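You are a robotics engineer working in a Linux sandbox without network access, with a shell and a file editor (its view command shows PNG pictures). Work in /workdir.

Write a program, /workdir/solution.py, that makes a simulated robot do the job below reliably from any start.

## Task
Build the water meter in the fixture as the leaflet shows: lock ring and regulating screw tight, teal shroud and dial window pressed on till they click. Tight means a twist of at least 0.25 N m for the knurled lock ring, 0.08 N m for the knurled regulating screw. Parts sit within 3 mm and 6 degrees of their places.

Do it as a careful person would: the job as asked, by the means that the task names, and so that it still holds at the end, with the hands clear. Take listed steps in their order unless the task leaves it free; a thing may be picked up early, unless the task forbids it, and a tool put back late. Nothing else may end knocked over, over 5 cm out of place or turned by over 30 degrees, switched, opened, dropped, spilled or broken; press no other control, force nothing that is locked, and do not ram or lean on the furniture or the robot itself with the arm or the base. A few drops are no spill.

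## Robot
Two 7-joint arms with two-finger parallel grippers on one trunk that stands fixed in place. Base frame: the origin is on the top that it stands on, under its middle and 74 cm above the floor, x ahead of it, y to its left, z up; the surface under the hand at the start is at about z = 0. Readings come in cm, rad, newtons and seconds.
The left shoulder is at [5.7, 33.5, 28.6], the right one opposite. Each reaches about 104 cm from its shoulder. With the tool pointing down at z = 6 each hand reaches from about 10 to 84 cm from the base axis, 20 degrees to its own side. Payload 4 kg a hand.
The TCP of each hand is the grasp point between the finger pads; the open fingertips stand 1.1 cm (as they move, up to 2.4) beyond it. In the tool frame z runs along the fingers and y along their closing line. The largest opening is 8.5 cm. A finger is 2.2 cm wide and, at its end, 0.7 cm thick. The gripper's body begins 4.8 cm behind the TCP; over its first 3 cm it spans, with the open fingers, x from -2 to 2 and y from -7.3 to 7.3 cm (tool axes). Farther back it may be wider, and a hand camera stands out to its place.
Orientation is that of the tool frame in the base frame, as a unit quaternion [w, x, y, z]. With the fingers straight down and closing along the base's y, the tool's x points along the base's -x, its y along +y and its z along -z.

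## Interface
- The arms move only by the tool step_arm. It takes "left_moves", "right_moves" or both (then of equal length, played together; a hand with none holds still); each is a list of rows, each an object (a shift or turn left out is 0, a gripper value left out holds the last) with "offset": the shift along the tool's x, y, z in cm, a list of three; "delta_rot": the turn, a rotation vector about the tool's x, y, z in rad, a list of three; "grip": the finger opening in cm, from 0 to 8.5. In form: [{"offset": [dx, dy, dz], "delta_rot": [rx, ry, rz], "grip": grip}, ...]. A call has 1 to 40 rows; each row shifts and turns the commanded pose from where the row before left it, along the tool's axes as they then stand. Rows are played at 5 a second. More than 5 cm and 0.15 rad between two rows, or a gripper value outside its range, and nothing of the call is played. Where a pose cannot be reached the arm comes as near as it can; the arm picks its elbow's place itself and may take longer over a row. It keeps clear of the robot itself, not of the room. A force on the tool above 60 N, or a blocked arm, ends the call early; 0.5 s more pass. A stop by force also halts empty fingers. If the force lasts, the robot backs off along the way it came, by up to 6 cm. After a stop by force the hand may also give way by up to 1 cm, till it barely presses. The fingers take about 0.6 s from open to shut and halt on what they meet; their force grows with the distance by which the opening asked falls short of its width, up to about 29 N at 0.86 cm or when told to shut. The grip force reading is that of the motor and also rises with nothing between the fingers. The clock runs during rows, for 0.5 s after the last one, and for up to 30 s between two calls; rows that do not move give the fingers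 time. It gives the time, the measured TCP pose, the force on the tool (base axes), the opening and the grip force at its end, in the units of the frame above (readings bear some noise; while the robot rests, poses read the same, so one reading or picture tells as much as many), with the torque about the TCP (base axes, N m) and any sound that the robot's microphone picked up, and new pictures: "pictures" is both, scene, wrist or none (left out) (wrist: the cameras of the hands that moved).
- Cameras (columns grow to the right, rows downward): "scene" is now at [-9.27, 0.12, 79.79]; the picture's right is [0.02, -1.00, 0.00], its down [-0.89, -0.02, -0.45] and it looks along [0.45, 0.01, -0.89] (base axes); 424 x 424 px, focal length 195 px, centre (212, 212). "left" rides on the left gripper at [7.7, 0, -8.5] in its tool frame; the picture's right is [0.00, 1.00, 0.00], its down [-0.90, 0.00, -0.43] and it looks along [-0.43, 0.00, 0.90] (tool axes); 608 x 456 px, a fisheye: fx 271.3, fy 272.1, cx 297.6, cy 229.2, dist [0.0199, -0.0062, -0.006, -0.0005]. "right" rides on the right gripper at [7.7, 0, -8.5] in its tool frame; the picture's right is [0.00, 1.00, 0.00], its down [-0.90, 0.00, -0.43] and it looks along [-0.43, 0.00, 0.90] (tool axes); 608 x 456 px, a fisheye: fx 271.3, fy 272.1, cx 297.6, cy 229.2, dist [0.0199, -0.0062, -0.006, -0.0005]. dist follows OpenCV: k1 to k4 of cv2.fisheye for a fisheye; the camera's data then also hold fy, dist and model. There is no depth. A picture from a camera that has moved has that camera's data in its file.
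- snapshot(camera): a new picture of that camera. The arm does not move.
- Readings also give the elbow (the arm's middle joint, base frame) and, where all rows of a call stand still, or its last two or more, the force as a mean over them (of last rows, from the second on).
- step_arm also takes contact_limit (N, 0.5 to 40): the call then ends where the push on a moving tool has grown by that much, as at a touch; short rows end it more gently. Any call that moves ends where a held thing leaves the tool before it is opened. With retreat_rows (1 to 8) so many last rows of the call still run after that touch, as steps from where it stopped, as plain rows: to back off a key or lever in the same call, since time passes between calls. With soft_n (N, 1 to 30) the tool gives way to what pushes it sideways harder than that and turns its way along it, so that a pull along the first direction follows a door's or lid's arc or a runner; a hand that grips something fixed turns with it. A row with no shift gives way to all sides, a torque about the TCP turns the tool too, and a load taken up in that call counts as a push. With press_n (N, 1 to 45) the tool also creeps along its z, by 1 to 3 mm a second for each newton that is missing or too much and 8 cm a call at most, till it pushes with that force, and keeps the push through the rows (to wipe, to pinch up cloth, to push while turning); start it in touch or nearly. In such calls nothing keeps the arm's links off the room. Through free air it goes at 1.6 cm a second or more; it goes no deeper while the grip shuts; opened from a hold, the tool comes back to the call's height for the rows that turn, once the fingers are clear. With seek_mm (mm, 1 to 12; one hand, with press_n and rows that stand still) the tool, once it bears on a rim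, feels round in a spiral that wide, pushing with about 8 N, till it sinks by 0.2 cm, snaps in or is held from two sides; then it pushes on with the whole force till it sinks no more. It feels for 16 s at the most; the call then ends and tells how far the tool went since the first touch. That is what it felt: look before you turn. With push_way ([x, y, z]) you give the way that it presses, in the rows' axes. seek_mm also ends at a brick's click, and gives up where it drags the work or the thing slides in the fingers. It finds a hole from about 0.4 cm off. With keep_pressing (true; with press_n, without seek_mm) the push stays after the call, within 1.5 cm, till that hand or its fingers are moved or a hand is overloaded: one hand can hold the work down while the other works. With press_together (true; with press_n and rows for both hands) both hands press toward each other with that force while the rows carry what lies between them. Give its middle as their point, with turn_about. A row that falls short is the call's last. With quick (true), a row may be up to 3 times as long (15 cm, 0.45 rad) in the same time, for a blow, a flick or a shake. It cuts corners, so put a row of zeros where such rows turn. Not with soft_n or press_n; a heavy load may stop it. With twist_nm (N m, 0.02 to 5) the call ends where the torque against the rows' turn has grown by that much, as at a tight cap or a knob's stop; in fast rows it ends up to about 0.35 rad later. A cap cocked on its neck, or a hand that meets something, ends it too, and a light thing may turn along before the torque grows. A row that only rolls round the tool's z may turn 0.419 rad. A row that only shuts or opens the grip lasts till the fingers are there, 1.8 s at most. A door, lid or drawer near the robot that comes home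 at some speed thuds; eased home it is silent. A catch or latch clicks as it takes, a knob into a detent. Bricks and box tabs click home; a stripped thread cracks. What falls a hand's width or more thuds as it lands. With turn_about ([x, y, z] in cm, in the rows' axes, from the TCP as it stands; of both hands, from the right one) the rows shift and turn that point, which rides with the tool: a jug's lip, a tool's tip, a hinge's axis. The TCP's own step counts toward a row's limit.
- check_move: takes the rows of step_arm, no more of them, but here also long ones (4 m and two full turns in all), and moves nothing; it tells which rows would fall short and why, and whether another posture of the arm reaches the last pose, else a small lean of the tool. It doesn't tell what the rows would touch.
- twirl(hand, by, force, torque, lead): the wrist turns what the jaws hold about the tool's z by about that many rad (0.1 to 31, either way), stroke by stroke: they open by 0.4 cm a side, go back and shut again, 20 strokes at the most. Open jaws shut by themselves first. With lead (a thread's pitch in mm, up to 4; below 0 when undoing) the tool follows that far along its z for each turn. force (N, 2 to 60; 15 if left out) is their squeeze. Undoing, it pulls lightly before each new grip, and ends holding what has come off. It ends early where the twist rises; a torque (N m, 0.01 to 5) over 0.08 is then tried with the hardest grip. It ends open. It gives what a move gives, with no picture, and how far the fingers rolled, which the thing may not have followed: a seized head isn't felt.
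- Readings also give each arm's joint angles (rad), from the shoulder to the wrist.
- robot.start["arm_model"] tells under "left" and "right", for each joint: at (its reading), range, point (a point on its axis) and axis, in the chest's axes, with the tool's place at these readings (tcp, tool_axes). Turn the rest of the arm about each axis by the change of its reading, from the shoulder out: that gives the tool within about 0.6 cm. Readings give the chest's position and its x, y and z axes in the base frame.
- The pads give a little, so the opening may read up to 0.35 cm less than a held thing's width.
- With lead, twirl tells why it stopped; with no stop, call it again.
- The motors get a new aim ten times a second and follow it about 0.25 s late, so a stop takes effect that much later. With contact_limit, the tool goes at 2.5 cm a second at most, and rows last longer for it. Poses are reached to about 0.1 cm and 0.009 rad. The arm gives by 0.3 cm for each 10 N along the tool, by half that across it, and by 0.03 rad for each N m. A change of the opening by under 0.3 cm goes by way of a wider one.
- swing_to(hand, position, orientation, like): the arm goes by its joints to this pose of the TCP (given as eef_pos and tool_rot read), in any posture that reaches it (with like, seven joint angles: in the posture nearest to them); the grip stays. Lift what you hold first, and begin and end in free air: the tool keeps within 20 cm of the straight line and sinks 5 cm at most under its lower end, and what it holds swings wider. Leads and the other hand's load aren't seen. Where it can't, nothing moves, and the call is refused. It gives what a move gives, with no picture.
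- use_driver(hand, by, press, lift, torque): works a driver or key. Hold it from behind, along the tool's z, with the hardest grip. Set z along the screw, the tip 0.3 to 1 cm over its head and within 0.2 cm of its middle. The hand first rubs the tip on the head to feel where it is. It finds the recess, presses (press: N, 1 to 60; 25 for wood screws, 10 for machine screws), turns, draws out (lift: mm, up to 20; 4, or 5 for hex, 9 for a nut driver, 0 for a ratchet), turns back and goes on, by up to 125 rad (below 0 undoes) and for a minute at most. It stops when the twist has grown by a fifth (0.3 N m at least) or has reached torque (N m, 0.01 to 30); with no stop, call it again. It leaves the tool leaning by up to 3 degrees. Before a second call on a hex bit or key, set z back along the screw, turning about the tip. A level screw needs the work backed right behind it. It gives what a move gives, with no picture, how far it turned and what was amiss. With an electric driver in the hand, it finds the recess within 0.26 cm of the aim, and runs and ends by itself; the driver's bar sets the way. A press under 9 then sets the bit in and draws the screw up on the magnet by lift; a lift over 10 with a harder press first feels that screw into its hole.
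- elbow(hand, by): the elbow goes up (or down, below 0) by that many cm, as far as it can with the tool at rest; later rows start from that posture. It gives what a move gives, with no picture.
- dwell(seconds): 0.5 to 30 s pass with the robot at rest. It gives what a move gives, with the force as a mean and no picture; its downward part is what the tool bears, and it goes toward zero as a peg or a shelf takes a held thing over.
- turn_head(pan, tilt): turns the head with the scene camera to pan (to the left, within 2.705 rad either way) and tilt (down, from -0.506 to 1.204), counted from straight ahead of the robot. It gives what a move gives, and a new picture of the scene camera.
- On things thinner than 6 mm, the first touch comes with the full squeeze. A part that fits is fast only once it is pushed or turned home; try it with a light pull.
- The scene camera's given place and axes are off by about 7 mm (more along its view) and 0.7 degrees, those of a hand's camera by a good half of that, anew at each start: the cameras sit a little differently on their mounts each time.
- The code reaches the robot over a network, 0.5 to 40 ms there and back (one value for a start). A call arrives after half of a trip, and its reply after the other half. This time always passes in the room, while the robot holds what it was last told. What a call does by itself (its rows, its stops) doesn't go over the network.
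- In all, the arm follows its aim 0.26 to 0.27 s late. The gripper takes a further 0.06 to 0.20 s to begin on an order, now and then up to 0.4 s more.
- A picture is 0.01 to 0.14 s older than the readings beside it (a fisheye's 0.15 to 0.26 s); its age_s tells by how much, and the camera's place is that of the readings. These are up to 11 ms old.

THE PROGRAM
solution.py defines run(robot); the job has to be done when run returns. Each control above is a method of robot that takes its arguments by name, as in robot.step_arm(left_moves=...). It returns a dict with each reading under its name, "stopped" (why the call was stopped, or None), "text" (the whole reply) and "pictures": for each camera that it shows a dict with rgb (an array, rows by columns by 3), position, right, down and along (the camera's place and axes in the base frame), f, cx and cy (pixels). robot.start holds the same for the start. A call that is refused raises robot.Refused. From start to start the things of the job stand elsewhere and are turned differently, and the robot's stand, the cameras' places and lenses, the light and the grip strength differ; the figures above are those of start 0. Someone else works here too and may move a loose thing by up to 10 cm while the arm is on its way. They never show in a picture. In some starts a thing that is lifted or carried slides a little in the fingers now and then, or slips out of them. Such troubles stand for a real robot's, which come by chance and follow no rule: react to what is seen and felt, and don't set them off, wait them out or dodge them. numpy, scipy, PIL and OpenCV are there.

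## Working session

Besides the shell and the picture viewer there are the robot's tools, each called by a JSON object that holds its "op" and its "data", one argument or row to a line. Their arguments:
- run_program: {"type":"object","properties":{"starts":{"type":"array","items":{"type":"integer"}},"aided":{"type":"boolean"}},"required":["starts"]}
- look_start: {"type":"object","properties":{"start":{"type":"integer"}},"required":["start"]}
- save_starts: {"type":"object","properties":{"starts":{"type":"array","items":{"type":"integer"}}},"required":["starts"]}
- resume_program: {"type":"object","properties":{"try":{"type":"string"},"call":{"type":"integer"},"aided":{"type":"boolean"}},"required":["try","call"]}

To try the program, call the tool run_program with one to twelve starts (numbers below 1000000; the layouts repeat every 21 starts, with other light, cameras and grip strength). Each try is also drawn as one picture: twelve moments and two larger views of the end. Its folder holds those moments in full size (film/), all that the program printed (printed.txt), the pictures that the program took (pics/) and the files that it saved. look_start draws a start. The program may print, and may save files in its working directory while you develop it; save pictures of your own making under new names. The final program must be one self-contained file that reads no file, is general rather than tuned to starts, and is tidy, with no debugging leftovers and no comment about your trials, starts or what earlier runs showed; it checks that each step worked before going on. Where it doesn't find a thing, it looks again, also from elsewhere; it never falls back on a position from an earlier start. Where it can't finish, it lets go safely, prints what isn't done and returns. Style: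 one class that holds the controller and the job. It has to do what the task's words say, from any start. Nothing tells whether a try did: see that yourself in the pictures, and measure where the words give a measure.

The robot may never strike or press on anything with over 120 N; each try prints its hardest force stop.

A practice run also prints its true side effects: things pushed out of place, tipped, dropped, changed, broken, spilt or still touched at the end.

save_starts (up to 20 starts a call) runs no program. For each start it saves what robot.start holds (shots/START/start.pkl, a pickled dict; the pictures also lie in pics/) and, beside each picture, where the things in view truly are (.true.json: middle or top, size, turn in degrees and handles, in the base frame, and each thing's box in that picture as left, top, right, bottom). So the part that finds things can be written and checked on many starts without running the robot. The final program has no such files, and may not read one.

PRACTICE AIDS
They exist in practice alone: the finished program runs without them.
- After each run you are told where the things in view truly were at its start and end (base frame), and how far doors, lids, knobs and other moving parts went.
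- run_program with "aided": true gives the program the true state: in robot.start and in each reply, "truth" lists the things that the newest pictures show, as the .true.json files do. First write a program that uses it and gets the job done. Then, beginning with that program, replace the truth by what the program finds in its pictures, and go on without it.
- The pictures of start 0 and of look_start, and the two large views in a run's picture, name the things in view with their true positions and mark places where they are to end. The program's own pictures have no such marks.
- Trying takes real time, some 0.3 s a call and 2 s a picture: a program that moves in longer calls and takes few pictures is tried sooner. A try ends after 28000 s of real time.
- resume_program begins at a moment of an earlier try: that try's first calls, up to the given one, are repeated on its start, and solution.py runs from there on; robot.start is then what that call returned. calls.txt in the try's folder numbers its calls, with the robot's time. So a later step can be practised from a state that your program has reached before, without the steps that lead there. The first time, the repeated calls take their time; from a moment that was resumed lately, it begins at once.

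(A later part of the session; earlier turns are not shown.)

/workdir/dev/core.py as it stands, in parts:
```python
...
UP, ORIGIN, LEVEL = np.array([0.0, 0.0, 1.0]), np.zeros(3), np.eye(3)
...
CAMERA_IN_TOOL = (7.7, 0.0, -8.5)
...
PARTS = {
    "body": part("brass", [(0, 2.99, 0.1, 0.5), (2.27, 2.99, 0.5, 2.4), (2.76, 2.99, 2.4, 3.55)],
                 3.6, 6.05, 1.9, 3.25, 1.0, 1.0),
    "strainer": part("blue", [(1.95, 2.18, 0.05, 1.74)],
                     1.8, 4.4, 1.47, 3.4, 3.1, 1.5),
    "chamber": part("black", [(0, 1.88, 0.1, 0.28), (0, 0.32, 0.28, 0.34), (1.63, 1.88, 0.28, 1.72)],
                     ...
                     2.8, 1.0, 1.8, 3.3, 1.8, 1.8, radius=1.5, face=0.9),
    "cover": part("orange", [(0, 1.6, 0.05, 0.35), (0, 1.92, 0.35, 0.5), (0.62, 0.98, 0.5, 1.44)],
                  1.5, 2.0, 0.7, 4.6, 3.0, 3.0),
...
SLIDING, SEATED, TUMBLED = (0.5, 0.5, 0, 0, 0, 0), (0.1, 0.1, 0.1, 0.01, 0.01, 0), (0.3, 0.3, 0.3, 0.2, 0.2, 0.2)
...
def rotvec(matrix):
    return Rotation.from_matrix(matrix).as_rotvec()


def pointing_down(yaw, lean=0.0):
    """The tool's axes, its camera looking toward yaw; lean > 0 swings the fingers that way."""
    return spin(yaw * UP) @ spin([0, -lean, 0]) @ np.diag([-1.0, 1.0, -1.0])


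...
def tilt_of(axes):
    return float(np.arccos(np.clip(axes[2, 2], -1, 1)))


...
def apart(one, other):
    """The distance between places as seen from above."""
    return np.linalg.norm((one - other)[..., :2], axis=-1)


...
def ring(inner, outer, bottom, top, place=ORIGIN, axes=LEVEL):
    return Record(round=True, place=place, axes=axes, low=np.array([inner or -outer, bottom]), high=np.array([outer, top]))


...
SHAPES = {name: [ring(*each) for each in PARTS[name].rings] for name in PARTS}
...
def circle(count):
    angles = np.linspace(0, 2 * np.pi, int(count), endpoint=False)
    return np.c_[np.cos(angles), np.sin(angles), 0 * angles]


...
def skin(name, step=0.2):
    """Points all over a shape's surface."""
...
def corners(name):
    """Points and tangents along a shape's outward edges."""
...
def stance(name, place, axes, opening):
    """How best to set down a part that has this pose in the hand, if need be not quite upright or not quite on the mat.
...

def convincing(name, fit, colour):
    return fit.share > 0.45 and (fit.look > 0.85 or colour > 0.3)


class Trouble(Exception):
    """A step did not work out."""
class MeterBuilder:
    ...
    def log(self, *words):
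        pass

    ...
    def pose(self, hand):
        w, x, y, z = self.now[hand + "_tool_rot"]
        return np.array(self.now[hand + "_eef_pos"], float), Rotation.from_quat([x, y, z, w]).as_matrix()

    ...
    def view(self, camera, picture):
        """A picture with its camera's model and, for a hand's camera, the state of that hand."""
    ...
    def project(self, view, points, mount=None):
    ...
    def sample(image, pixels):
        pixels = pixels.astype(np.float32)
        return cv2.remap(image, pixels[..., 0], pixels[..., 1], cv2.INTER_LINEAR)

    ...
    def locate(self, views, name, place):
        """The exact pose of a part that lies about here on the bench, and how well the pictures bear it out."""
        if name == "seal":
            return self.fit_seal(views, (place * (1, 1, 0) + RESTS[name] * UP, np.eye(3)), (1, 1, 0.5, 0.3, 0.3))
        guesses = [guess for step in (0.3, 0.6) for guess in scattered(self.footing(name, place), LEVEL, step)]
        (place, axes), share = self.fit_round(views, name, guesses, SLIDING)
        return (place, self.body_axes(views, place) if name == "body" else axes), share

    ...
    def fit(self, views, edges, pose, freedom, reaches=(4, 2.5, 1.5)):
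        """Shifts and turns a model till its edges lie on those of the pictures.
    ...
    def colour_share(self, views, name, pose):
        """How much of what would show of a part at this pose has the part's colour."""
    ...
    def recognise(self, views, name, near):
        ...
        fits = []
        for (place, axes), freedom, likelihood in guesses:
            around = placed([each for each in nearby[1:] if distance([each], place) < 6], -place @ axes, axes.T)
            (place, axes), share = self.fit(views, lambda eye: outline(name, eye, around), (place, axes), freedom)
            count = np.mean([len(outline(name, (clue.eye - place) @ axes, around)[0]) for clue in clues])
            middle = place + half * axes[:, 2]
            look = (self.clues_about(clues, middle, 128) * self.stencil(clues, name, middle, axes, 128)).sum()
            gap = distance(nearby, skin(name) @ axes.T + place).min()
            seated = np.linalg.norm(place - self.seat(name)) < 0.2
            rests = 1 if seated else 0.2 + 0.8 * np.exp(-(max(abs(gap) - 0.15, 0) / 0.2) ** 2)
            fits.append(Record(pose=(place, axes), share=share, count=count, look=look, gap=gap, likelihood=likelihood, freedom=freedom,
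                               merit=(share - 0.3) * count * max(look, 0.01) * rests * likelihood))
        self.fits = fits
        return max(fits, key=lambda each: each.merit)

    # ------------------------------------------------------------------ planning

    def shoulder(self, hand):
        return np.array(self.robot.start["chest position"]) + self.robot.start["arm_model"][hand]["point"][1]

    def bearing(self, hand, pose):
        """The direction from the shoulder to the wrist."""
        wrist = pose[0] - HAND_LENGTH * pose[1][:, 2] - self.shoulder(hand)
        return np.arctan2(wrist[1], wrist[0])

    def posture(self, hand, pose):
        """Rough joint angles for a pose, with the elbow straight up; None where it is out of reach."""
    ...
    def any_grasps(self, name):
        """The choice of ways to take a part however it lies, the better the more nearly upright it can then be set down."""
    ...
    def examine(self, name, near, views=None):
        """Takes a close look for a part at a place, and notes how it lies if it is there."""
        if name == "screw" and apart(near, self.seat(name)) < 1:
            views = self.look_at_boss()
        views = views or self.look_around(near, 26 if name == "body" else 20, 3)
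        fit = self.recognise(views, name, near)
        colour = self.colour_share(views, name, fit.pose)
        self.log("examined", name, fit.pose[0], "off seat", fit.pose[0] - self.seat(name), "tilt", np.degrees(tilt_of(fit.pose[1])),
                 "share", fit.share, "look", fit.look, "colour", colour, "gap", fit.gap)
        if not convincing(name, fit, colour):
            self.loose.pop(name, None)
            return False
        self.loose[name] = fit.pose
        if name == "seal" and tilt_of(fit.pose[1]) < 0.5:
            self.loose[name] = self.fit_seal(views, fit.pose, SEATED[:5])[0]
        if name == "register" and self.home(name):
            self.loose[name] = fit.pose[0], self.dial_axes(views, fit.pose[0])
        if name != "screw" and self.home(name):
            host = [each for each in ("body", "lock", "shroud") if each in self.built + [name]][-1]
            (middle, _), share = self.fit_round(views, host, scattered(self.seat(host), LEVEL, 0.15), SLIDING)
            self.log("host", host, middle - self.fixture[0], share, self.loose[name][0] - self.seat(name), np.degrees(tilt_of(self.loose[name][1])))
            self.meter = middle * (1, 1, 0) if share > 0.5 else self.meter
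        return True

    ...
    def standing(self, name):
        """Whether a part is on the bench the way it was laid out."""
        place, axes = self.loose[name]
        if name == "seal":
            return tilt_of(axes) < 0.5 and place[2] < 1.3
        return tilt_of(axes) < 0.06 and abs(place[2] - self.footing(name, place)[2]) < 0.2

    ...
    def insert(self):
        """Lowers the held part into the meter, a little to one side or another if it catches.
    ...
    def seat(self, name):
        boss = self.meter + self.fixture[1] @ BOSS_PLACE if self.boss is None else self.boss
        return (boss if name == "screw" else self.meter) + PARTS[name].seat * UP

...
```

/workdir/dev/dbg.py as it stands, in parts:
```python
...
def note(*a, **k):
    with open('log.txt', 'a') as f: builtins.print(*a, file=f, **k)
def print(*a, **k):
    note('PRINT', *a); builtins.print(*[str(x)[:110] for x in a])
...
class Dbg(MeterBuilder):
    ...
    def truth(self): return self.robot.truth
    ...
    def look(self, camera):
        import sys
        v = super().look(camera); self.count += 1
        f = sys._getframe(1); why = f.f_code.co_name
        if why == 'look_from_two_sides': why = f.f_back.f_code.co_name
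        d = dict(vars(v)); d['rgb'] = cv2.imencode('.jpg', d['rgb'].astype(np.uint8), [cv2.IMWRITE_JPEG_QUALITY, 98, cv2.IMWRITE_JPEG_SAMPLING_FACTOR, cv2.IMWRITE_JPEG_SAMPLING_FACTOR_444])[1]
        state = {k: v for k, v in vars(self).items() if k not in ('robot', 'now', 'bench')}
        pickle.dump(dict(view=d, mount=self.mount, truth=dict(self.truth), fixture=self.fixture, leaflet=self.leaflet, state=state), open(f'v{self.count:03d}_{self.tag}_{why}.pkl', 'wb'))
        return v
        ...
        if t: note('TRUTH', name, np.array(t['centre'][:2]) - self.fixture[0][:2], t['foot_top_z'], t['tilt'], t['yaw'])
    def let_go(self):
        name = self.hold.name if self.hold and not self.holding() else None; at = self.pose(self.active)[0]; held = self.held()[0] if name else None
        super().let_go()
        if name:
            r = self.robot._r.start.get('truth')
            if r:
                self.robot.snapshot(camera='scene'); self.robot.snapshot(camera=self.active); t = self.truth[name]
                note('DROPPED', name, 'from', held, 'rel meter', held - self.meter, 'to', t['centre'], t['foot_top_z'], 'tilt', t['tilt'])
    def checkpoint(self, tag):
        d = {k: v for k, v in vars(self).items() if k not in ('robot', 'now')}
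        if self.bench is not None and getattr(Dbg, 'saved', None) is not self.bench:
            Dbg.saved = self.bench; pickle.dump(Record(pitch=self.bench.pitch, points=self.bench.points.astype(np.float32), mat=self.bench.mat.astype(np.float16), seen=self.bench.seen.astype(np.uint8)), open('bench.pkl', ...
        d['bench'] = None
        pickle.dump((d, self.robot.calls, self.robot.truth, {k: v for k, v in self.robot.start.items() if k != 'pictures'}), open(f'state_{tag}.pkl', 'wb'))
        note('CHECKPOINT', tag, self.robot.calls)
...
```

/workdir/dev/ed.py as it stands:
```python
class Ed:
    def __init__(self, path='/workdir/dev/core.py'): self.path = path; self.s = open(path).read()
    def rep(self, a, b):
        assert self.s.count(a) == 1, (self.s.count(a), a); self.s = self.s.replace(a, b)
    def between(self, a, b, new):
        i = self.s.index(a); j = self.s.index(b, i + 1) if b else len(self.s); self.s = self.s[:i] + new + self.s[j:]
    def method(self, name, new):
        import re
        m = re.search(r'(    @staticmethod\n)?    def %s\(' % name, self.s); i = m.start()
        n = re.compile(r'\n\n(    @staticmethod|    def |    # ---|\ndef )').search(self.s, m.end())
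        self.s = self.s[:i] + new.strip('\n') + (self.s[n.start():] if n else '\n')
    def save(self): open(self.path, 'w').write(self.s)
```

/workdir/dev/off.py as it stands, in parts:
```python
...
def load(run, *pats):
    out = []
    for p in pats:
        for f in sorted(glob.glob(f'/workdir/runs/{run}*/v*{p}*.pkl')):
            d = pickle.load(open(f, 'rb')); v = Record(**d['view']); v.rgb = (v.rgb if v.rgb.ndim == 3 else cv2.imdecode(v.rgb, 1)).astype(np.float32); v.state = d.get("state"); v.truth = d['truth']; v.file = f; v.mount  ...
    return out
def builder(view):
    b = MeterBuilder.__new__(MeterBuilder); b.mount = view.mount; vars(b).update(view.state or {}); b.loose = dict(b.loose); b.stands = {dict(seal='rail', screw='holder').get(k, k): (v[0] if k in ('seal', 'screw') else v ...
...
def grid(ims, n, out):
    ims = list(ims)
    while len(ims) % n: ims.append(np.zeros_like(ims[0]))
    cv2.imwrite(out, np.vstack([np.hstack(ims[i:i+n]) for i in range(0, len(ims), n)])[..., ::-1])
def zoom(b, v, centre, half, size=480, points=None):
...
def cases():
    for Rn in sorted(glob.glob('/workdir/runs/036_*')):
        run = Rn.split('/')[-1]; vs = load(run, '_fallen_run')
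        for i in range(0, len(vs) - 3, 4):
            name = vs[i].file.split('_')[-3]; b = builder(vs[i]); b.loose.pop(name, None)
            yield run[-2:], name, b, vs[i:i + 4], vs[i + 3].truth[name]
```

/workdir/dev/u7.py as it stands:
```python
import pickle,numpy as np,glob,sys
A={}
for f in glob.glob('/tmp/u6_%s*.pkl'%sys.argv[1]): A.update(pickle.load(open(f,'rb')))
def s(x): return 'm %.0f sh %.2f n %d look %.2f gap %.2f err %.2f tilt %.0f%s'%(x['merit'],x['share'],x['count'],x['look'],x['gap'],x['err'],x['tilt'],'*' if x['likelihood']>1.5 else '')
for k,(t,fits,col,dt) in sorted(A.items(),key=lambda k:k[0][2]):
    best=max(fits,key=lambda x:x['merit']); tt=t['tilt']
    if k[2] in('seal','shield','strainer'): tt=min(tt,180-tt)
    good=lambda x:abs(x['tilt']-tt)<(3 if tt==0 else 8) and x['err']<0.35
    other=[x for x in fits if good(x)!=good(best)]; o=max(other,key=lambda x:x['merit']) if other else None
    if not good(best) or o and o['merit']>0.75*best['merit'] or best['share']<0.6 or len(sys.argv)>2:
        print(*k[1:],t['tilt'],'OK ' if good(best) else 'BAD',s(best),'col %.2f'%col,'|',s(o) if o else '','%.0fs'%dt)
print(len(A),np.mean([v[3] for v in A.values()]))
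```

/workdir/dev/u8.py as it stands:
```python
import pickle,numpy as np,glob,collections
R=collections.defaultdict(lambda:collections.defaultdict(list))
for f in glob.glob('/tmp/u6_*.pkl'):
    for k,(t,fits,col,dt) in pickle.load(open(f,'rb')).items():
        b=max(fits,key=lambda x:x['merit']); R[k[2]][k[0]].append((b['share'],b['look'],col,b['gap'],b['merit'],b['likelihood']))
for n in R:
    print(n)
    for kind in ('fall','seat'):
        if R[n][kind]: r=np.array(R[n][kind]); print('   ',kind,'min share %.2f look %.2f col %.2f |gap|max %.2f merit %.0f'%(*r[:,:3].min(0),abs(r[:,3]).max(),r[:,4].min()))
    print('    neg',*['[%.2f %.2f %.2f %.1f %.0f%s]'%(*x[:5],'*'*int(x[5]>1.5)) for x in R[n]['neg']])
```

```bash
cd /workdir/dev; pgrep -fa u6.py; ls -la /tmp/u6_*; tail -3 /tmp/o0.txt /tmp/o1.txt; wc -l core.py; grep -c "def salvage" core.py
```

```text
-rw-r--r-- 1 agent agent 246914 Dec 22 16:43 /tmp/u6_fall0.pkl
-rw-r--r-- 1 agent agent 270267 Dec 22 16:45 /tmp/u6_fall1.pkl
-rw-r--r-- 1 agent agent 333919 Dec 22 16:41 /tmp/u6_neg0.pkl
-rw-r--r-- 1 agent agent 333919 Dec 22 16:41 /tmp/u6_neg1.pkl
-rw-r--r-- 1 agent agent 386905 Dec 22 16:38 /tmp/u6_seat0.pkl
-rw-r--r-- 1 agent agent 386905 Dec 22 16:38 /tmp/u6_seat1.pkl
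1716 core.py
1tail: option used in invalid context -- 3
```

```bash
cd /workdir/dev; python3 u8.py; python3 u7.py seat; python3 u7.py fall
```

```text
strainer
    fall min share 0.89 look 1.42 col 0.90 |gap|max 0.05 merit 211
    seat min share 0.73 look 1.21 col 0.50 |gap|max 0.07 merit 146
    neg [0.44 0.60 0.00 -0.3 12] [0.39 0.64 0.00 0.0 12] [0.44 0.61 0.00 -0.0 17] [0.39 0.63 0.00 0.0 11] [0.48 0.63 0.00 -0.2 18] [0.43 0.50 0.00 -0.2 10]
chamber
    fall min share 0.76 look 1.30 col 0.64 |gap|max 0.10 merit 135
    seat min share 0.58 look 0.96 col 0.73 |gap|max 0.07 merit 66
    neg [0.72 0.78 0.13 -0.0 23] [0.66 0.75 0.15 -0.0 15] [0.71 0.78 0.11 -0.1 18] [0.43 0.59 0.13 -0.1 14] [0.69 0.79 0.14 -0.1 17] [0.59 0.68 0.15 -0.1 14]
impeller
    fall min share 0.55 look 0.45 col 0.84 |gap|max 0.08 merit 19
    seat min share 0.78 look 0.70 col 0.87 |gap|max 0.05 merit 82
    neg [0.58 0.48 0.72 -0.1 19] [0.39 0.46 0.86 -0.2 4] [0.42 0.48 0.81 -0.1 8] [0.65 0.48 0.56 -0.4 8] [0.43 0.43 0.77 -0.4 3] [0.43 0.31 0.70 -0.3 3]
cover
    fall min share 0.78 look 1.37 col 0.84 |gap|max 0.07 merit 132
    seat min share 0.66 look 1.35 col 0.83 |gap|max 0.40 merit 136
    neg [0.57 0.57 0.00 -0.3 42*] [0.60 0.58 0.00 -0.4 48*] [0.62 0.55 0.00 -0.3 49*] [0.47 0.60 0.00 -0.3 27*] [0.56 0.53 0.00 -0.4 38*] [0.50 0.51 0.00 -0.3 29*]
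seal
    fall min share 0.40 look 0.72 col 0.42 |gap|max 0.14 merit 14
    seat min share 0.57 look 1.02 col 0.37 |gap|max 0.17 merit 91
    neg [0.53 0.70 0.01 -0.0 52*] [0.52 0.69 0.01 -0.0 49*] [0.47 0.74 0.03 0.1 43*] [0.53 0.71 0.01 0.1 51*] [0.67 0.64 0.02 -0.2 70*] [0.45 0.69 0.01 -0.0 32*]
plate
    fall min share 0.74 look 0.67 col 0.93 |gap|max 0.10 merit 66
    seat min share 0.62 look 0.63 col 0.96 |gap|max 0.11 merit 50
    neg [0.56 0.52 0.08 0.1 35*] [0.58 0.49 0.08 0.1 35*] [0.60 0.52 0.08 0.1 41*] [0.59 0.52 0.06 -0.0 41*] [0.61 0.48 0.07 0.1 39*] [0.53 0.50 0.09 0.0 30*]
shield
    fall min share 0.56 look 0.68 col 0.51 |gap|max 0.17 merit 40
    seat min share 0.63 look 1.10 col 0.41 |gap|max 0.04 merit 91
    neg [0.48 0.48 0.00 -0.1 14] [0.36 0.49 0.00 -0.1 4] [0.41 0.48 0.00 -0.1 7] [0.48 0.48 0.00 -0.1 9] [0.45 0.47 0.00 -0.1 10] [0.41 0.46 0.00 -0.1 9]
lock
    fall min share 0.73 look 0.94 col 0.90 |gap|max 0.09 merit 118
    seat min share 0.62 look 0.89 col 0.88 |gap|max 0.06 merit 90
    neg [0.56 0.81 0.85 -0.3 30] [0.45 0.60 0.71 -0.0 27*] [0.43 0.65 0.73 -0.1 27*] [0.54 0.81 0.78 -0.4 18] [0.45 0.60 0.73 -0.1 28*] [0.54 0.77 0.86 -0.3 24]
register
    fall min share 0.68 look 0.87 col 0.11 |gap|max 0.17 merit 43
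    seat min share 0.77 look 0.98 col 0.76 |gap|max 0.13 merit 86
    neg [0.41 0.62 0.15 -0.4 2] [0.45 0.47 0.11 -0.4 3] [0.41 0.63 0.10 -0.4 3] [0.51 0.47 0.13 -0.4 3] [0.48 0.57 0.14 -0.4 3] [0.38 0.55 0.14 -0.4 2]
shroud
    fall min share 0.64 look 1.27 col 0.69 |gap|max 0.48 merit 36
    seat min share 0.66 look 1.12 col 0.69 |gap|max 0.10 merit 158
    neg [0.42 0.45 0.00 0.0 21*] [0.41 0.53 0.00 0.0 23*] [0.48 0.58 0.00 0.0 41*] [0.40 0.53 0.00 0.0 19*] [0.38 0.42 0.00 -0.1 12*] [0.41 0.51 0.00 -0.1 21*]
window
    fall min share 0.78 look 0.80 col 0.73 |gap|max 0.14 merit 118
    seat min share 0.70 look 0.92 col 0.62 |gap|max 0.04 merit 138
    neg [0.63 0.71 0.06 -0.3 35] [0.63 0.69 0.11 -0.3 36] [0.69 0.72 0.17 -0.1 41] [0.62 0.71 0.05 -0.3 36] [0.65 0.70 0.20 -0.2 37] [0.71 0.71 0.20 -0.2 35]
screw
    fall min share 0.48 look 0.42 col 0.44 |gap|max 0.29 merit 4
    seat min share 0.61 look 0.45 col 0.91 |gap|max 0.44 merit 15
    neg [0.60 0.45 0.80 -0.6 13*] [0.61 0.40 0.84 -0.5 13*] [0.63 0.41 0.80 -0.5 14*] [0.57 0.41 0.82 -0.5 11*] [0.57 0.42 0.84 -0.5 12*] [0.68 0.47 0.84 -0.4 19*]
body
    fall min share 0.55 look 1.11 col 0.80 |gap|max 0.17 merit 149
    seat min share 0.48 look 0.87 col 0.79 |gap|max 0.21 merit 121
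    neg
46 body 0 OK  m 165 sh 0.51 n 442 look 1.03 gap -0.03 err 0.10 tilt 0* col 0.80 | m 47 sh 0.40 n 452 look 0.87 gap -0.28 err 0.08 tilt 3 18s
53 body 0 OK  m 142 sh 0.51 n 452 look 0.90 gap -0.17 err 0.09 tilt 0* col 0.80 | m 61 sh 0.59 n 247 look 1.08 gap -0.04 err 0.10 tilt 179 19s
57 body 0 OK  m 157 sh 0.53 n 444 look 0.90 gap -0.15 err 0.07 tilt 1* col 0.81 | m 68 sh 0.65 n 233 look 1.05 gap -0.02 err 0.08 tilt 180 19s
45 body 0 OK  m 136 sh 0.51 n 443 look 0.87 gap -0.18 err 0.02 tilt 0* col 0.81 | m 63 sh 0.61 n 241 look 1.07 gap -0.04 err 0.05 tilt 179 19s
50 body 0 OK  m 121 sh 0.48 n 442 look 0.89 gap -0.21 err 0.07 tilt 0* col 0.81 | m 39 sh 0.44 n 426 look 0.91 gap -0.32 err 0.24 tilt 4 18s
56 body 0 OK  m 182 sh 0.54 n 447 look 1.01 gap -0.11 err 0.18 tilt 1* col 0.79 | m 58 sh 0.60 n 233 look 1.05 gap 0.01 err 0.05 tilt 179 20s
50 chamber 0 OK  m 66 sh 0.58 n 143 look 0.96 gap -0.01 err 0.04 tilt 0* col 0.73 | m 17 sh 0.61 n 72 look 0.95 gap -0.11 err 0.64 tilt 164 3s
50 plate 0 OK  m 52 sh 0.65 n 135 look 0.64 gap 0.02 err 0.13 tilt 1* col 0.98 | m 40 sh 0.71 n 121 look 0.67 gap -0.09 err 0.16 tilt 3 5s
45 screw 0 OK  m 20 sh 0.66 n 60 look 0.56 gap -0.44 err 0.07 tilt 0* col 0.91 | m 19 sh 0.76 n 58 look 0.59 gap -0.50 err 0.13 tilt 9 3s
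46 seal 0 OK  m 91 sh 0.58 n 188 look 1.02 gap 0.06 err 0.09 tilt 0* col 0.37 | m 26 sh 0.55 n 141 look 1.04 gap -0.32 err 0.26 tilt 16 3s
57 seal 0 OK  m 91 sh 0.57 n 190 look 1.03 gap 0.13 err 0.21 tilt 0* col 0.37 | m 49 sh 0.61 n 124 look 1.05 gap -0.28 err 0.11 tilt 7 3s
78 5.849631025240972
46 body 22 BAD m 149 sh 0.55 n 457 look 1.11 gap -0.17 err 0.35 tilt 22 col 0.84 | m 97 sh 0.48 n 456 look 1.04 gap -0.19 err 0.33 tilt 22 24s
44 impeller 117 OK  m 27 sh 0.55 n 149 look 0.84 gap 0.03 err 0.12 tilt 119 col 0.86 | m 8 sh 0.40 n 136 look 0.54 gap 0.05 err 1.64 tilt 66 7s
46 impeller 117 OK  m 41 sh 0.61 n 151 look 0.99 gap -0.01 err 0.16 tilt 120 col 0.86 | m 31 sh 0.54 n 150 look 0.90 gap 0.01 err 0.20 tilt 109 6s
46 plate 180 OK  m 75 sh 0.75 n 147 look 1.40 gap -0.08 err 0.13 tilt 179 col 0.95 | m 63 sh 0.59 n 149 look 1.20 gap -0.10 err 0.82 tilt 1 4s
22 screw 44 BAD m 4 sh 0.48 n 71 look 0.42 gap -0.29 err 2.81 tilt 104 col 0.44 |  3s
48 screw 68 BAD m 5 sh 0.48 n 79 look 0.44 gap 0.29 err 3.05 tilt 68 col 0.65 |  3s
48 seal 57 OK  m 14 sh 0.40 n 174 look 0.72 gap -0.06 err 0.23 tilt 55 col 0.42 | m 5 sh 0.35 n 161 look 0.54 gap -0.16 err 0.39 tilt 55 4s
48 shield 90 OK  m 40 sh 0.56 n 154 look 0.98 gap -0.03 err 0.06 tilt 90 col 0.51 | m 7 sh 0.36 n 151 look 0.73 gap 0.12 err 0.53 tilt 74 2s
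63 5.026014293943133
```

```bash
cd /workdir/dev; cat > /tmp/v.py <<'EOF'
import sys; sys.path.insert(0,'/workdir/dev')
from off import *
ims=[]
for run in ['035_start45','035_start46','035_start50','035_start53','035_start56','035_start57']:
    vs=load(run,'screw_look_at_boss'); b=builder(vs[-1])
    for v in vs[:2]+vs[-2:]: ims.append(zoom(b,v,b.boss+4.6*UP,35,260))
grid(ims,8,'/workdir/pics/boss.png')
EOF
python3 /tmp/v.py
```

```text
(no output)
```

View /workdir/pics/boss.png

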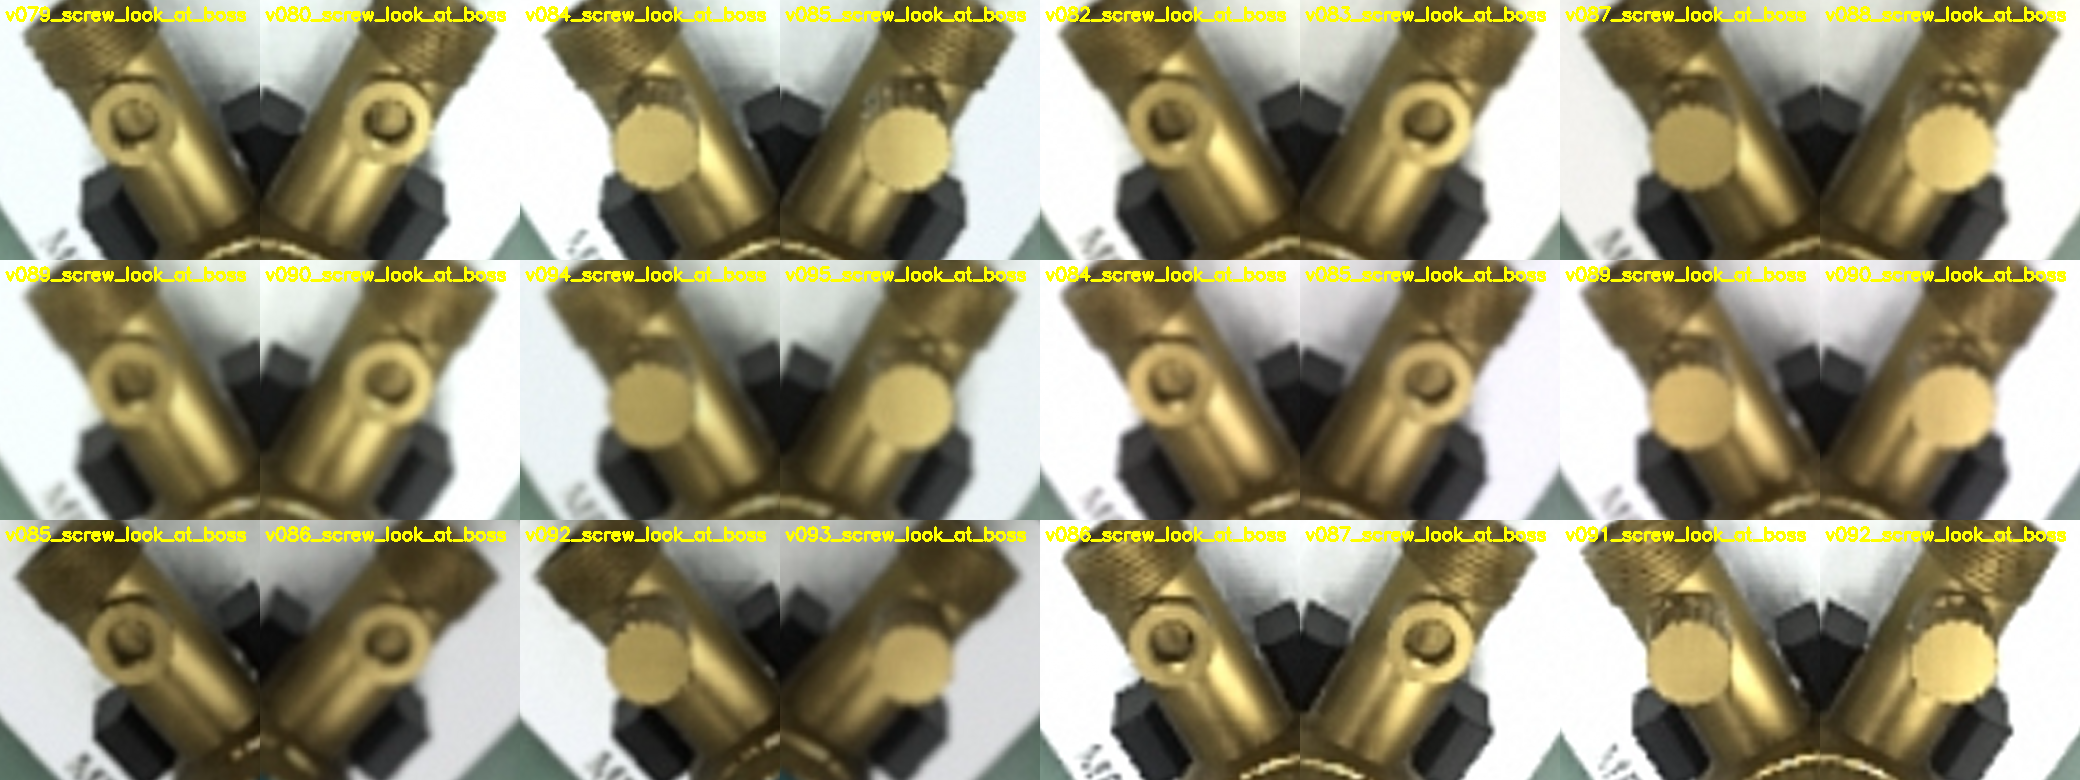

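```bash
cd /workdir/dev; python3 u7.py fall all | grep -E "screw|impeller|lock|plate|register|seal" | cut -c1-110; cat > /tmp/v.py <<'EOF'
import sys; sys.path.insert(0,'/workdir/dev')
from off import *
A={}
for f in glob.glob('/tmp/u6_*.pkl'): A.update(pickle.load(open(f,'rb')))
for run in ['45','46','50','53','56','57']:
    vs=load('035_start'+run,'screw_look_at_boss'); b=builder(vs[-1])
    for kind,views in (('neg',vs[:2]),('seat',vs[-2:])):
        f=max(A[kind,run,'screw'][1],key=lambda x:x['merit']); place,axes=f['pose']
        face=(np.vstack([r*circle(12) for r in (.2,.4,.6)])+1.65*UP)@axes.T+place
        print(run,kind,[np.log(b.sample(v.rgb,b.project(v,face)[None])[...,1]+8).std().round(3) for v in views], place-b.seat('screw'))
EOF
python3 /tmp/v.py
```

```text
44 impeller 117 OK  m 27 sh 0.55 n 149 look 0.84 gap 0.03 err 0.12 tilt 119 col 0.86 | m 8 sh 0.40 n 136 look 
48 impeller 0 OK  m 87 sh 0.79 n 134 look 1.10 gap -0.07 err 0.12 tilt 0 col 0.85 | m 35 sh 0.54 n 135 look 0.
51 impeller 0 OK  m 85 sh 0.71 n 135 look 1.11 gap 0.05 err 0.08 tilt 0 col 0.87 | m 31 sh 0.53 n 137 look 0.9
56 impeller 0 OK  m 80 sh 0.70 n 135 look 1.09 gap 0.05 err 0.06 tilt 0 col 0.84 | m 27 sh 0.51 n 137 look 0.8
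57 impeller 0 OK  m 105 sh 0.82 n 134 look 1.12 gap 0.05 err 0.01 tilt 0 col 0.85 | m 38 sh 0.56 n 135 look 0.
22 impeller 0 OK  m 78 sh 0.80 n 134 look 0.97 gap -0.08 err 0.13 tilt 1 col 0.87 | m 30 sh 0.53 n 134 look 0.
46 impeller 117 OK  m 41 sh 0.61 n 151 look 0.99 gap -0.01 err 0.16 tilt 120 col 0.86 | m 31 sh 0.54 n 150 loo
55 impeller 121 OK  m 19 sh 0.61 n 152 look 0.45 gap 0.01 err 0.14 tilt 121 col 0.89 | m 4 sh 0.40 n 141 look 
48 lock 7 OK  m 161 sh 0.76 n 214 look 1.36 gap -0.09 err 0.05 tilt 7 col 0.94 | m 24 sh 0.40 n 273 look 1.13 
51 lock 0 OK  m 188 sh 0.74 n 212 look 1.50 gap 0.05 err 0.07 tilt 0 col 0.93 | m 30 sh 0.41 n 278 look 1.18 g
56 lock 180 OK  m 141 sh 0.73 n 286 look 1.44 gap -0.01 err 0.14 tilt 179 col 0.93 | m 70 sh 0.48 n 213 look 1
22 lock 0 OK  m 146 sh 0.73 n 212 look 0.94 gap 0.08 err 0.05 tilt 0* col 0.96 | m 33 sh 0.47 n 212 look 0.77 
55 lock 180 OK  m 118 sh 0.73 n 277 look 1.26 gap -0.06 err 0.19 tilt 179 col 0.90 | m 51 sh 0.48 n 208 look 1
44 plate 15 OK  m 66 sh 0.84 n 152 look 0.67 gap 0.04 err 0.07 tilt 13 col 0.95 | m 38 sh 0.55 n 154 look 0.58
56 plate 0 OK  m 128 sh 0.74 n 153 look 1.39 gap 0.10 err 0.06 tilt 0 col 0.96 | m 14 sh 0.74 n 147 look 1.38 
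46 plate 180 OK  m 75 sh 0.75 n 147 look 1.40 gap -0.08 err 0.13 tilt 179 col 0.95 | m 63 sh 0.59 n 149 look 1
48 plate 13 OK  m 108 sh 0.80 n 140 look 1.30 gap -0.08 err 0.10 tilt 17 col 0.93 | m 17 sh 0.44 n 112 look 1.
51 plate 15 OK  m 141 sh 0.85 n 154 look 1.37 gap -0.01 err 0.11 tilt 12 col 0.94 | m 30 sh 0.53 n 118 look 1.
57 plate 15 OK  m 68 sh 0.80 n 152 look 0.75 gap 0.06 err 0.10 tilt 13 col 0.97 | m 44 sh 0.55 n 145 look 0.70
44 register 180 OK  m 61 sh 0.74 n 161 look 1.06 gap 0.06 err 0.03 tilt 178 col 0.11 | m 22 sh 0.48 n 161 look
48 register 5 OK  m 70 sh 0.82 n 107 look 1.05 gap -0.03 err 0.03 tilt 4 col 0.74 | m 44 sh 0.66 n 105 look 1.
57 register 180 OK  m 79 sh 0.79 n 171 look 1.19 gap 0.13 err 0.09 tilt 178 col 0.18 | m 23 sh 0.46 n 167 look
22 register 5 OK  m 43 sh 0.68 n 108 look 0.87 gap -0.17 err 0.09 tilt 11 col 0.84 | m 16 sh 0.45 n 168 look 0
46 register 0 OK  m 58 sh 0.79 n 105 look 0.95 gap -0.09 err 0.10 tilt 1 col 0.75 | m 38 sh 0.66 n 107 look 0.
55 register 180 OK  m 77 sh 0.77 n 170 look 1.20 gap -0.11 err 0.04 tilt 178 col 0.13 | m 28 sh 0.49 n 165 loo
56 register 90 OK  m 69 sh 0.69 n 149 look 1.19 gap 0.02 err 0.11 tilt 91 col 0.55 | m 32 sh 0.51 n 156 look 0
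22 screw 44 BAD m 4 sh 0.48 n 71 look 0.42 gap -0.29 err 2.81 tilt 104 col 0.44 |  3s
46 screw 180 OK  m 40 sh 0.75 n 89 look 1.25 gap -0.14 err 0.21 tilt 175 col 0.89 | m 21 sh 0.57 n 86 look 1.1
55 screw 90 OK  m 43 sh 0.74 n 85 look 1.15 gap -0.06 err 0.10 tilt 91 col 0.80 | m 22 sh 0.64 n 80 look 0.80 
44 screw 180 OK  m 42 sh 0.79 n 89 look 1.22 gap -0.05 err 0.13 tilt 177 col 0.87 | m 21 sh 0.96 n 59 look 1.4
48 screw 68 BAD m 5 sh 0.48 n 79 look 0.44 gap 0.29 err 3.05 tilt 68 col 0.65 |  3s
51 screw 0 OK  m 36 sh 0.78 n 60 look 0.73 gap -0.03 err 0.05 tilt 0* col 0.94 | m 27 sh 0.79 n 60 look 0.75 g
56 screw 180 OK  m 40 sh 0.73 n 89 look 1.29 gap -0.01 err 0.08 tilt 174 col 0.82 | m 25 sh 0.59 n 88 look 1.2
57 screw 180 OK  m 41 sh 0.79 n 89 look 1.17 gap 0.04 err 0.07 tilt 178 col 0.86 | m 20 sh 0.54 n 60 look 1.06
51 seal 8 OK  m 123 sh 0.79 n 176 look 1.20 gap -0.14 err 0.12 tilt 8 col 0.79 | m 8 sh 0.51 n 140 look 0.93 g
56 seal 20 OK  m 141 sh 0.74 n 209 look 1.27 gap -0.02 err 0.08 tilt 18 col 0.82 | m 45 sh 0.55 n 165 look 1.0
44 seal 0 OK  m 238 sh 0.85 n 212 look 1.51 gap 0.00 err 0.08 tilt 0 col 0.83 | m 136 sh 0.67 n 213 look 1.43 
48 seal 57 OK  m 14 sh 0.40 n 174 look 0.72 gap -0.06 err 0.23 tilt 55 col 0.42 | m 5 sh 0.35 n 161 look 0.54 
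57 seal 0 OK  m 186 sh 0.75 n 210 look 1.46 gap -0.00 err 0.07 tilt 0 col 0.81 | m 52 sh 0.48 n 213 look 1.15 
45 neg [np.float32(0.343), np.float32(0.369)] [-0.008 -0.067 -0.107]
45 seat [np.float32(0.027), np.float32(0.062)] [ 0.04  -0.075  0.009]
46 neg [np.float32(0.369), np.float32(0.382)] [-0.021 -0.055 -0.054]
46 seat [np.float32(0.014), np.float32(0.056)] [ 0.053 -0.063  0.052]
50 neg [np.float32(0.306), np.float32(0.294)] [-0.016 -0.048 -0.069]
50 seat [np.float32(0.021), np.float32(0.043)] [ 0.036 -0.065  0.018]
53 neg [np.float32(0.299), np.float32(0.318)] [-0.01  -0.029 -0.03 ]
53 seat [np.float32(0.036), np.float32(0.052)] [ 0.042 -0.044  0.084]
56 neg [np.float32(0.403), np.float32(0.34)] [ 0.016 -0.006 -0.019]
56 seat [np.float32(0.026), np.float32(0.043)] [-0.062  0.033  0.122]
57 neg [np.float32(0.388), np.float32(0.379)] [-0.005 -0.001  0.009]
57 seat [np.float32(0.017), np.float32(0.059)] [0.022 0.062 0.074]
```

```bash
cd /workdir/dev; cat > /tmp/e3.py <<'EOF'
import sys; sys.path.insert(0, '/workdir/dev')
from ed import Ed
e = Ed()
e.rep('''def convincing(name, fit, colour):
    return fit.share > 0.45 and (fit.look > 0.85 or colour > 0.3)


''', '')
e.rep('''            seated = np.linalg.norm(place - self.seat(name)) < 0.2
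            rests = 1 if seated else''', '''            rests = 1 if freedom[:5] == SEATED[:5] else''')
e.rep('''        self.fits = fits
        return max(fits, key=lambda each: each.merit)
''', '''        self.fits = fits
        return max(fits, key=lambda each: each.merit)

    def convincing(self, views, name, fit):
        """Whether a fit shows the part itself. Three parts have look-alikes in the meter; the open boss isn't plain like the screw's head."""
        (place, axes), colour = fit.pose, self.colour_share(views, name, fit.pose)
        self.log("fit", name, place, "off seat", place - self.seat(name), "tilt", np.degrees(tilt_of(axes)), "share", fit.share, "look", fit.look, "colour", colour, "gap", fit.gap, "merit", fit.merit)
        if fit.share < 0.38 or colour < 0.3 and fit.look < 0.85:
            return False
        if name == "screw" and fit.look < 0.8:
            face = (np.vstack([radius * circle(12) for radius in (0.2, 0.4, 0.6)]) + 1.65 * UP) @ axes.T + place
            return all(np.log(self.sample(view.rgb, self.project(view, face[None]))[..., 1] + 8).std() < 0.16 for view in views)
        return apart(place, self.meter) > 3 or fit.merit > {"impeller": 25, "lock": 50}.get(name, 0)
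''')
e.between('''        colour = self.colour_share(views, name, fit.pose)
        self.log("examined"''', '''            self.loose.pop(name, None)
            return False
        self.loose[name] = fit.pose''', '''        if not self.convincing(views, name, fit):
''')
e.save()
EOF
python3 /tmp/e3.py; cat u5.py | head -40; cat > /tmp/v.py <<'EOF'
import sys; sys.path.insert(0,'/workdir/dev')
from off import *
import core
def ev():
    E=[]
    for R in sorted(glob.glob('/workdir/runs/035_*')):
        run=R.split('/')[-1]
        for v in load(run,'cover_approach')[-1:]+load(run,'cover_pick')[-1:]:
            b=builder(v); t=np.array(v.truth['cover']['centre'])*(1,1,0)
            (p,_),s=b.locate([v],'cover',t+(0.1,-0.1,0)); E.append((*p[:2],s,*(p-t)[:2]))
    return np.array(E)
a=ev()
core.SHAPES['cover']=[ring(0.62,1.6,.05,.35),ring(.62,1.92,.35,.5),ring(.62,.98,.5,1.44)]; corners.cache_clear(); skin.cache_clear()
b=ev()
print(len(a),'share',a[:,2].mean(),b[:,2].mean(),'diff',np.abs(a-b)[:,:2].max(0),(a-b)[:,:2].std(0))
EOF
OMP_NUM_THREADS=1 python3 /tmp/v.py
```

```text
from rec import *
import collections, time
SHAPES['cup']=SHAPES['body'][:3]
class New(Rec):
    def fit_round(self, views, name, poses, freedom, around=()):
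        if name == "seal": return self.fit_seal(views, poses[0], freedom[:5])
        if name == 'impeller':
            poses = [(place, axes @ spin(turn * np.pi / 12 * UP)) for place, axes in poses for turn in range(4)]
            freedom = (*freedom[:5], 0.2)
        return max((self.fit(views, lambda eye: outline('cup' if name=='body' else name, eye), pose, freedom) for pose in poses), key=lambda e: e[1])
res=collections.defaultdict(list)
for run in ['035_start45','035_start46','035_start50','035_start53','035_start56','035_start57','035_start58','035_start22'][int(sys.argv[1])::2]:
    for v in load(run,'_pick'):
        name=v.file.split('_')[-2]
        if name=='seal': continue
        b=builder(v); pose=b.loose[name]
        b.__class__=Rec; o=b.fit_round([v],name,scattered(*pose,0.15),SLIDING); b.__class__=New; n=b.fit_round([v],name,scattered(*pose,0.15),SLIDING)
        res['pick',name].append((((o[0][0]-v.tool[0])@v.tool[1])[1],((n[0][0]-v.tool[0])@v.tool[1])[1],o[1],n[1]))
    for v in load(run,'_approach'):
        name=v.file.split('_')[-2]; t=v.truth[name]
        if name=='seal' or t['tilt']>1: continue
        b=builder(v); p=np.r_[t['centre'][:2],t['foot_top_z'][0]]+(0.2,-0.15,0)
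        g=[guess for step in (0.3,) for guess in scattered(p, np.eye(3), step)]
        b.__class__=Rec; o=b.fit_round([v],name,g,SLIDING); b.__class__=New; n=b.fit_round([v],name,g,SLIDING)
        res['appr',name].append((*((n[0][0]-o[0][0])@v.tool[1])[:2],o[1],n[1]))
pickle.dump(dict(res),open(f'/tmp/u5_{sys.argv[1]}.pkl','wb'))
20 share 0.636627124985886 0.5930804003327883 diff [0.049 0.027] [0.012 0.01 ]
```

```bash
cd /workdir/dev; cat > /tmp/e4.py <<'EOF'
import sys; sys.path.insert(0, '/workdir/dev')
from ed import Ed
e = Ed()
e.rep('[(0, 1.6, 0.05, 0.35), (0, 1.92, 0.35, 0.5), (0.62, 0.98, 0.5, 1.44)]', '[(0.62, 1.6, 0.05, 0.35), (0.62, 1.92, 0.35, 0.5), (0.62, 0.98, 0.5, 1.44)]')
e.save()
e = Ed('/workdir/dev/dbg.py')
e.rep("if why == 'look_from_two_sides':", "if why == 'look_around':")
e.between('    def let_go(self):', '    def checkpoint', '''    def convincing(self, views, name, fit):
        ok = super().convincing(views, name, fit); t = self.truth.get(name)
        if t: note('    truth', ok, 'err', fit.pose[0] + PARTS[name].height / 2 * fit.pose[1][:, 2] - t['centre'], 'tilt', t['tilt'], 'yaw', t['yaw'], 'BADFIT' * int(ok != (np.linalg.norm(fit.pose[0] + PARTS[name].height / 2 * fit.pose[1][:, 2] - t['centre']) < 0.6)))
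        return ok
''')
e.save()
EOF
python3 /tmp/e4.py; cat > u9.py <<'EOF'
from off import *
import time
A={}
for f in glob.glob('/tmp/u6_fall*.pkl'): A.update(pickle.load(open(f,'rb')))
starts={}
for k,(run,name,b,vs,t) in enumerate(cases()):
    if k%2!=int(sys.argv[1]): continue
    if run not in starts:
        f=glob.glob(f'/workdir/runs/03[0-6]_start{run}/state_body.pkl'); starts[run]=pickle.load(open(f[0],'rb'))[3] if f else list(starts.values())[0]
    b.robot=Record(start=starts[run]); b.step=None
    f=max(A['fall',run,name][1],key=lambda x:x['merit']); b.loose[name]=f['pose']
    if b.standing(name): continue
    t0=time.time(); ch=b.any_grasps(name); dt=time.time()-t0
    rel=(np.array(t['centre'])-b.fixture[0])@b.fixture[1]
    if not ch: print(run,name,t['tilt'],rel.round(1),'NONE %.1fs'%dt); continue
    g=min(ch,key=lambda c:c.cost); tcp,tool=g.pose; place,axes=f['pose']
    c,lean,h=stance(name,tool.T@(place-tcp),tool.T@axes,g.width+1); up=(pointing_down(0)@lean@tool.T@axes)
    print(run,name,t['tilt'],rel.round(1),'n',len(ch),'cost %.1f'%g.cost,g.hand,'w %.2f'%g.width,'lean %.0f'%np.degrees(np.arccos(-tool[2,2])),'cam z %.1f'%(tool@CAMERA_IN_TOOL)[2],'| set lean',np.degrees(rotvec(lean)).round(),'resid %.0f'%np.degrees(tilt_of(up)),'cost %.1f'%c,'%.1fs'%dt)
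EOF
export OMP_NUM_THREADS=1; python3 u9.py 0 > /tmp/o0.txt 2>&1 & python3 u9.py 1 > /tmp/o1.txt 2>&1; wait; cat /tmp/o0.txt /tmp/o1.txt
```

```text
22 lock 0 [ 0.  -0.   5.5] n 342 cost 0.1 left w 6.00 lean 0 cam z 8.5 | set lean [-0.  0.  0.] resid 0 cost 0.0 4.2s
22 register 5 [ 0.7 -0.3  9.2] n 529 cost 1.1 right w 5.06 lean 1 cam z 8.5 | set lean [ -0. -11.   0.] resid 0 cost 0.8 4.4s
44 screw 180 [-1.3 12.   0.9] n 744 cost 31.6 left w 1.62 lean 35 cam z 2.5 | set lean [-0. 69.  0.] resid 77 cost 25.1 10.0s
46 impeller 117 [-16.3  14.8   1. ] n 161 cost 16.5 left w 2.90 lean 15 cam z 6.2 | set lean [-0. 69.  0.] resid 36 cost 14.3 4.4s
46 plate 180 [-1.5 -6.1  0.7] n 305 cost 31.0 right w 5.14 lean 35 cam z 2.5 | set lean [ 0. 69.  0.] resid 75 cost 24.5 27.0s
46 register 0 [7.4 1.9 2.6] n 908 cost 0.1 right w 5.06 lean 0 cam z 8.5 | set lean [ 0. -1.  0.] resid 0 cost 0.1 10.5s
48 screw 68 [0.6 0.1 2.7] n 449 cost 5.9 left w 1.70 lean 7 cam z 8.4 | set lean [-0. 68.  0.] resid 0 cost 4.8 7.5s
48 shield 90 [13.7 -7.   2. ] n 264 cost 8.8 right w 4.08 lean 25 cam z 4.4 | set lean [ 0. 65.  0.] resid 180 cost 4.5 3.9s
48 seal 57 [-3.2 -2.6  3.2] n 31 cost 8.9 right w 5.20 lean 49 cam z 2.0 | set lean [-0.  4.  0.] resid 5 cost 1.7 7.6s
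48 plate 13 [11.4 -2.3  1.2] n 96 cost 3.3 left w 2.72 lean 16 cam z 8.2 | set lean [0. 4. 0.] resid 0 cost 0.3 21.1s
51 screw 0 [-6.1 -0.1  5. ] n 461 cost 0.0 left w 1.70 lean 0 cam z 8.5 | set lean [ 0. -0.  0.] resid 0 cost 0.0 4.4s
51 cover 15 [-0.3  0.3  3.9] n 360 cost 2.2 right w 1.96 lean 1 cam z 8.5 | set lean [  0. -16.   0.] resid 0 cost 1.1 17.5s
51 plate 15 [ 4.8 -6.   1.3] n 243 cost 2.0 left w 2.72 lean 1 cam z 8.5 | set lean [-0. 12.  0.] resid 0 cost 0.9 11.9s
51 shield 9 [-0.  -0.4  4.1] NONE 13.5s
55 impeller 121 [-7.6  0.5  2.1] n 274 cost 13.4 right w 2.60 lean 35 cam z 2.5 | set lean [-0. 69.  0.] resid 17 cost 9.4 4.6s
55 lock 180 [-3.2 -2.6  2.1] n 706 cost 28.1 right w 6.00 lean 45 cam z 0.6 | set lean [-0. 69.  0.] resid 67 cost 22.3 10.3s
55 register 180 [ 2.2 10.6  1.6] n 541 cost 27.9 right w 5.06 lean 45 cam z 0.6 | set lean [ 0. 69.  0.] resid 65 cost 21.7 7.3s
56 screw 180 [1.3 8.6 0.9] n 690 cost 30.5 left w 1.70 lean 35 cam z 2.5 | set lean [ 0. 69.  0.] resid 71 cost 23.4 7.8s
56 register 90 [-23.2  18.4   2.5] n 153 cost 8.0 right w 5.06 lean 25 cam z 4.4 | set lean [ 0. 66.  0.] resid 0 cost 4.6 3.7s
57 screw 180 [5.6 7.2 0.9] n 1032 cost 30.5 right w 1.62 lean 35 cam z 2.5 | set lean [-0. 69.  0.] resid 75 cost 24.4 8.7s
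57 plate 15 [-0.1  0.   4.6] n 1630 cost 2.1 left w 2.72 lean 0 cam z 8.5 | set lean [ 0. 13.  0.] resid 0 cost 0.9 9.4s
57 shroud 40 [9.5 0.5 3. ] n 341 cost 3.5 left w 5.94 lean 4 cam z 8.5 | set lean [ 0. 40.  0.] resid 0 cost 2.8 5.9s
22 screw 44 [-0.8  0.5  2.6] n 281 cost 26.4 left w 0.76 lean 15 cam z 10.2 | set lean [  0. -13.   0.] resid 76 cost 21.4 10.2s
22 shroud 4 [16.  -1.6  1.6] n 364 cost 0.8 right w 5.94 lean 1 cam z 8.5 | set lean [-0.  4.  0.] resid 0 cost 0.3 5.4s
22 window 5 [-0.1 -0.   7.1] n 363 cost 0.6 right w 5.86 lean 0 cam z 8.5 | set lean [ 0. -5.  0.] resid 0 cost 0.3 4.2s
44 impeller 117 [-6.9 17.8  1. ] n 113 cost 21.7 right w 2.60 lean 25 cam z 7.7 | set lean [ 0. 69.  0.] resid 53 cost 18.8 5.2s
44 plate 15 [0.  0.1 4.6] n 1467 cost 2.3 left w 2.72 lean 0 cam z 8.5 | set lean [-0. 13.  0.] resid 0 cost 0.9 10.3s
44 cover 15 [ 0.3 -0.1  5.9] n 338 cost 1.8 right w 1.96 lean 14 cam z 8.3 | set lean [0. 2. 0.] resid 0 cost 0.1 5.6s
44 register 180 [ -2.2 -14.9   1.6] n 149 cost 28.1 right w 5.06 lean 45 cam z 0.6 | set lean [-0. 69.  0.] resid 68 cost 22.5 14.5s
46 body 22 [-0.4  5.   3.3] n 23 cost 3.2 left w 5.98 lean 19 cam z 8.0 | set lean [ -0. -11.   0.] resid 0 cost 0.8 0.5s
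46 screw 180 [ 4.5 10.1  0.9] n 840 cost 31.6 right w 1.62 lean 35 cam z 2.5 | set lean [ 0. 69.  0.] resid 74 cost 24.4 12.5s
46 shroud 176 [-3.4 -3.1  2.6] n 706 cost 26.7 left w 5.94 lean 45 cam z 0.6 | set lean [ 0. 69.  0.] resid 66 cost 22.1 9.7s
48 register 5 [-0.1 -0.1  5. ] n 455 cost 0.5 right w 5.06 lean 0 cam z 8.5 | set lean [0. 4. 0.] resid 0 cost 0.3 6.2s
48 window 5 [-0.5 -1.4  7.2] n 297 cost 0.8 right w 5.86 lean 1 cam z 8.5 | set lean [0. 5. 0.] resid 0 cost 0.3 5.9s
48 lock 7 [15.2  0.9  1.3] n 466 cost 1.1 right w 6.00 lean 1 cam z 8.5 | set lean [0. 7. 0.] resid 0 cost 0.5 6.9s
51 shroud 10 [10.   7.3  1.9] n 429 cost 1.4 right w 5.94 lean 0 cam z 8.5 | set lean [-0. 10.  0.] resid 0 cost 0.7 10.7s
55 screw 90 [2.2 4.  1.9] n 171 cost 8.7 left w 1.70 lean 46 cam z 11.2 | set lean [  0. -41.   0.] resid 4 cost 4.0 5.4s
55 window 34 [ 0.1 -0.2  2.8] n 197 cost 3.1 right w 5.86 lean 16 cam z 6.2 | set lean [ 0. 19.  0.] resid 0 cost 1.3 14.3s
55 shield 39 [ 5.2 -3.1  2.7] n 321 cost 3.8 right w 4.08 lean 4 cam z 8.5 | set lean [ -0. -39.   0.] resid 0 cost 3.0 4.1s
56 lock 180 [20.2 -7.8  1.1] n 399 cost 29.6 right w 6.00 lean 35 cam z 2.5 | set lean [-0. 69.  0.] resid 76 cost 24.6 7.0s
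57 register 180 [13.4 13.9  1.6] n 482 cost 27.2 right w 5.06 lean 45 cam z 0.6 | set lean [ 0. 69.  0.] resid 65 cost 21.9 7.7s
57 shield 0 [-0.1  0.   4.2] NONE 13.5s
57 cover 25 [-1.8  5.7  1.3] n 329 cost 3.4 left w 1.96 lean 24 cam z 5.9 | set lean [-0.  1.  0.] resid 0 cost 0.1 7.2s
```

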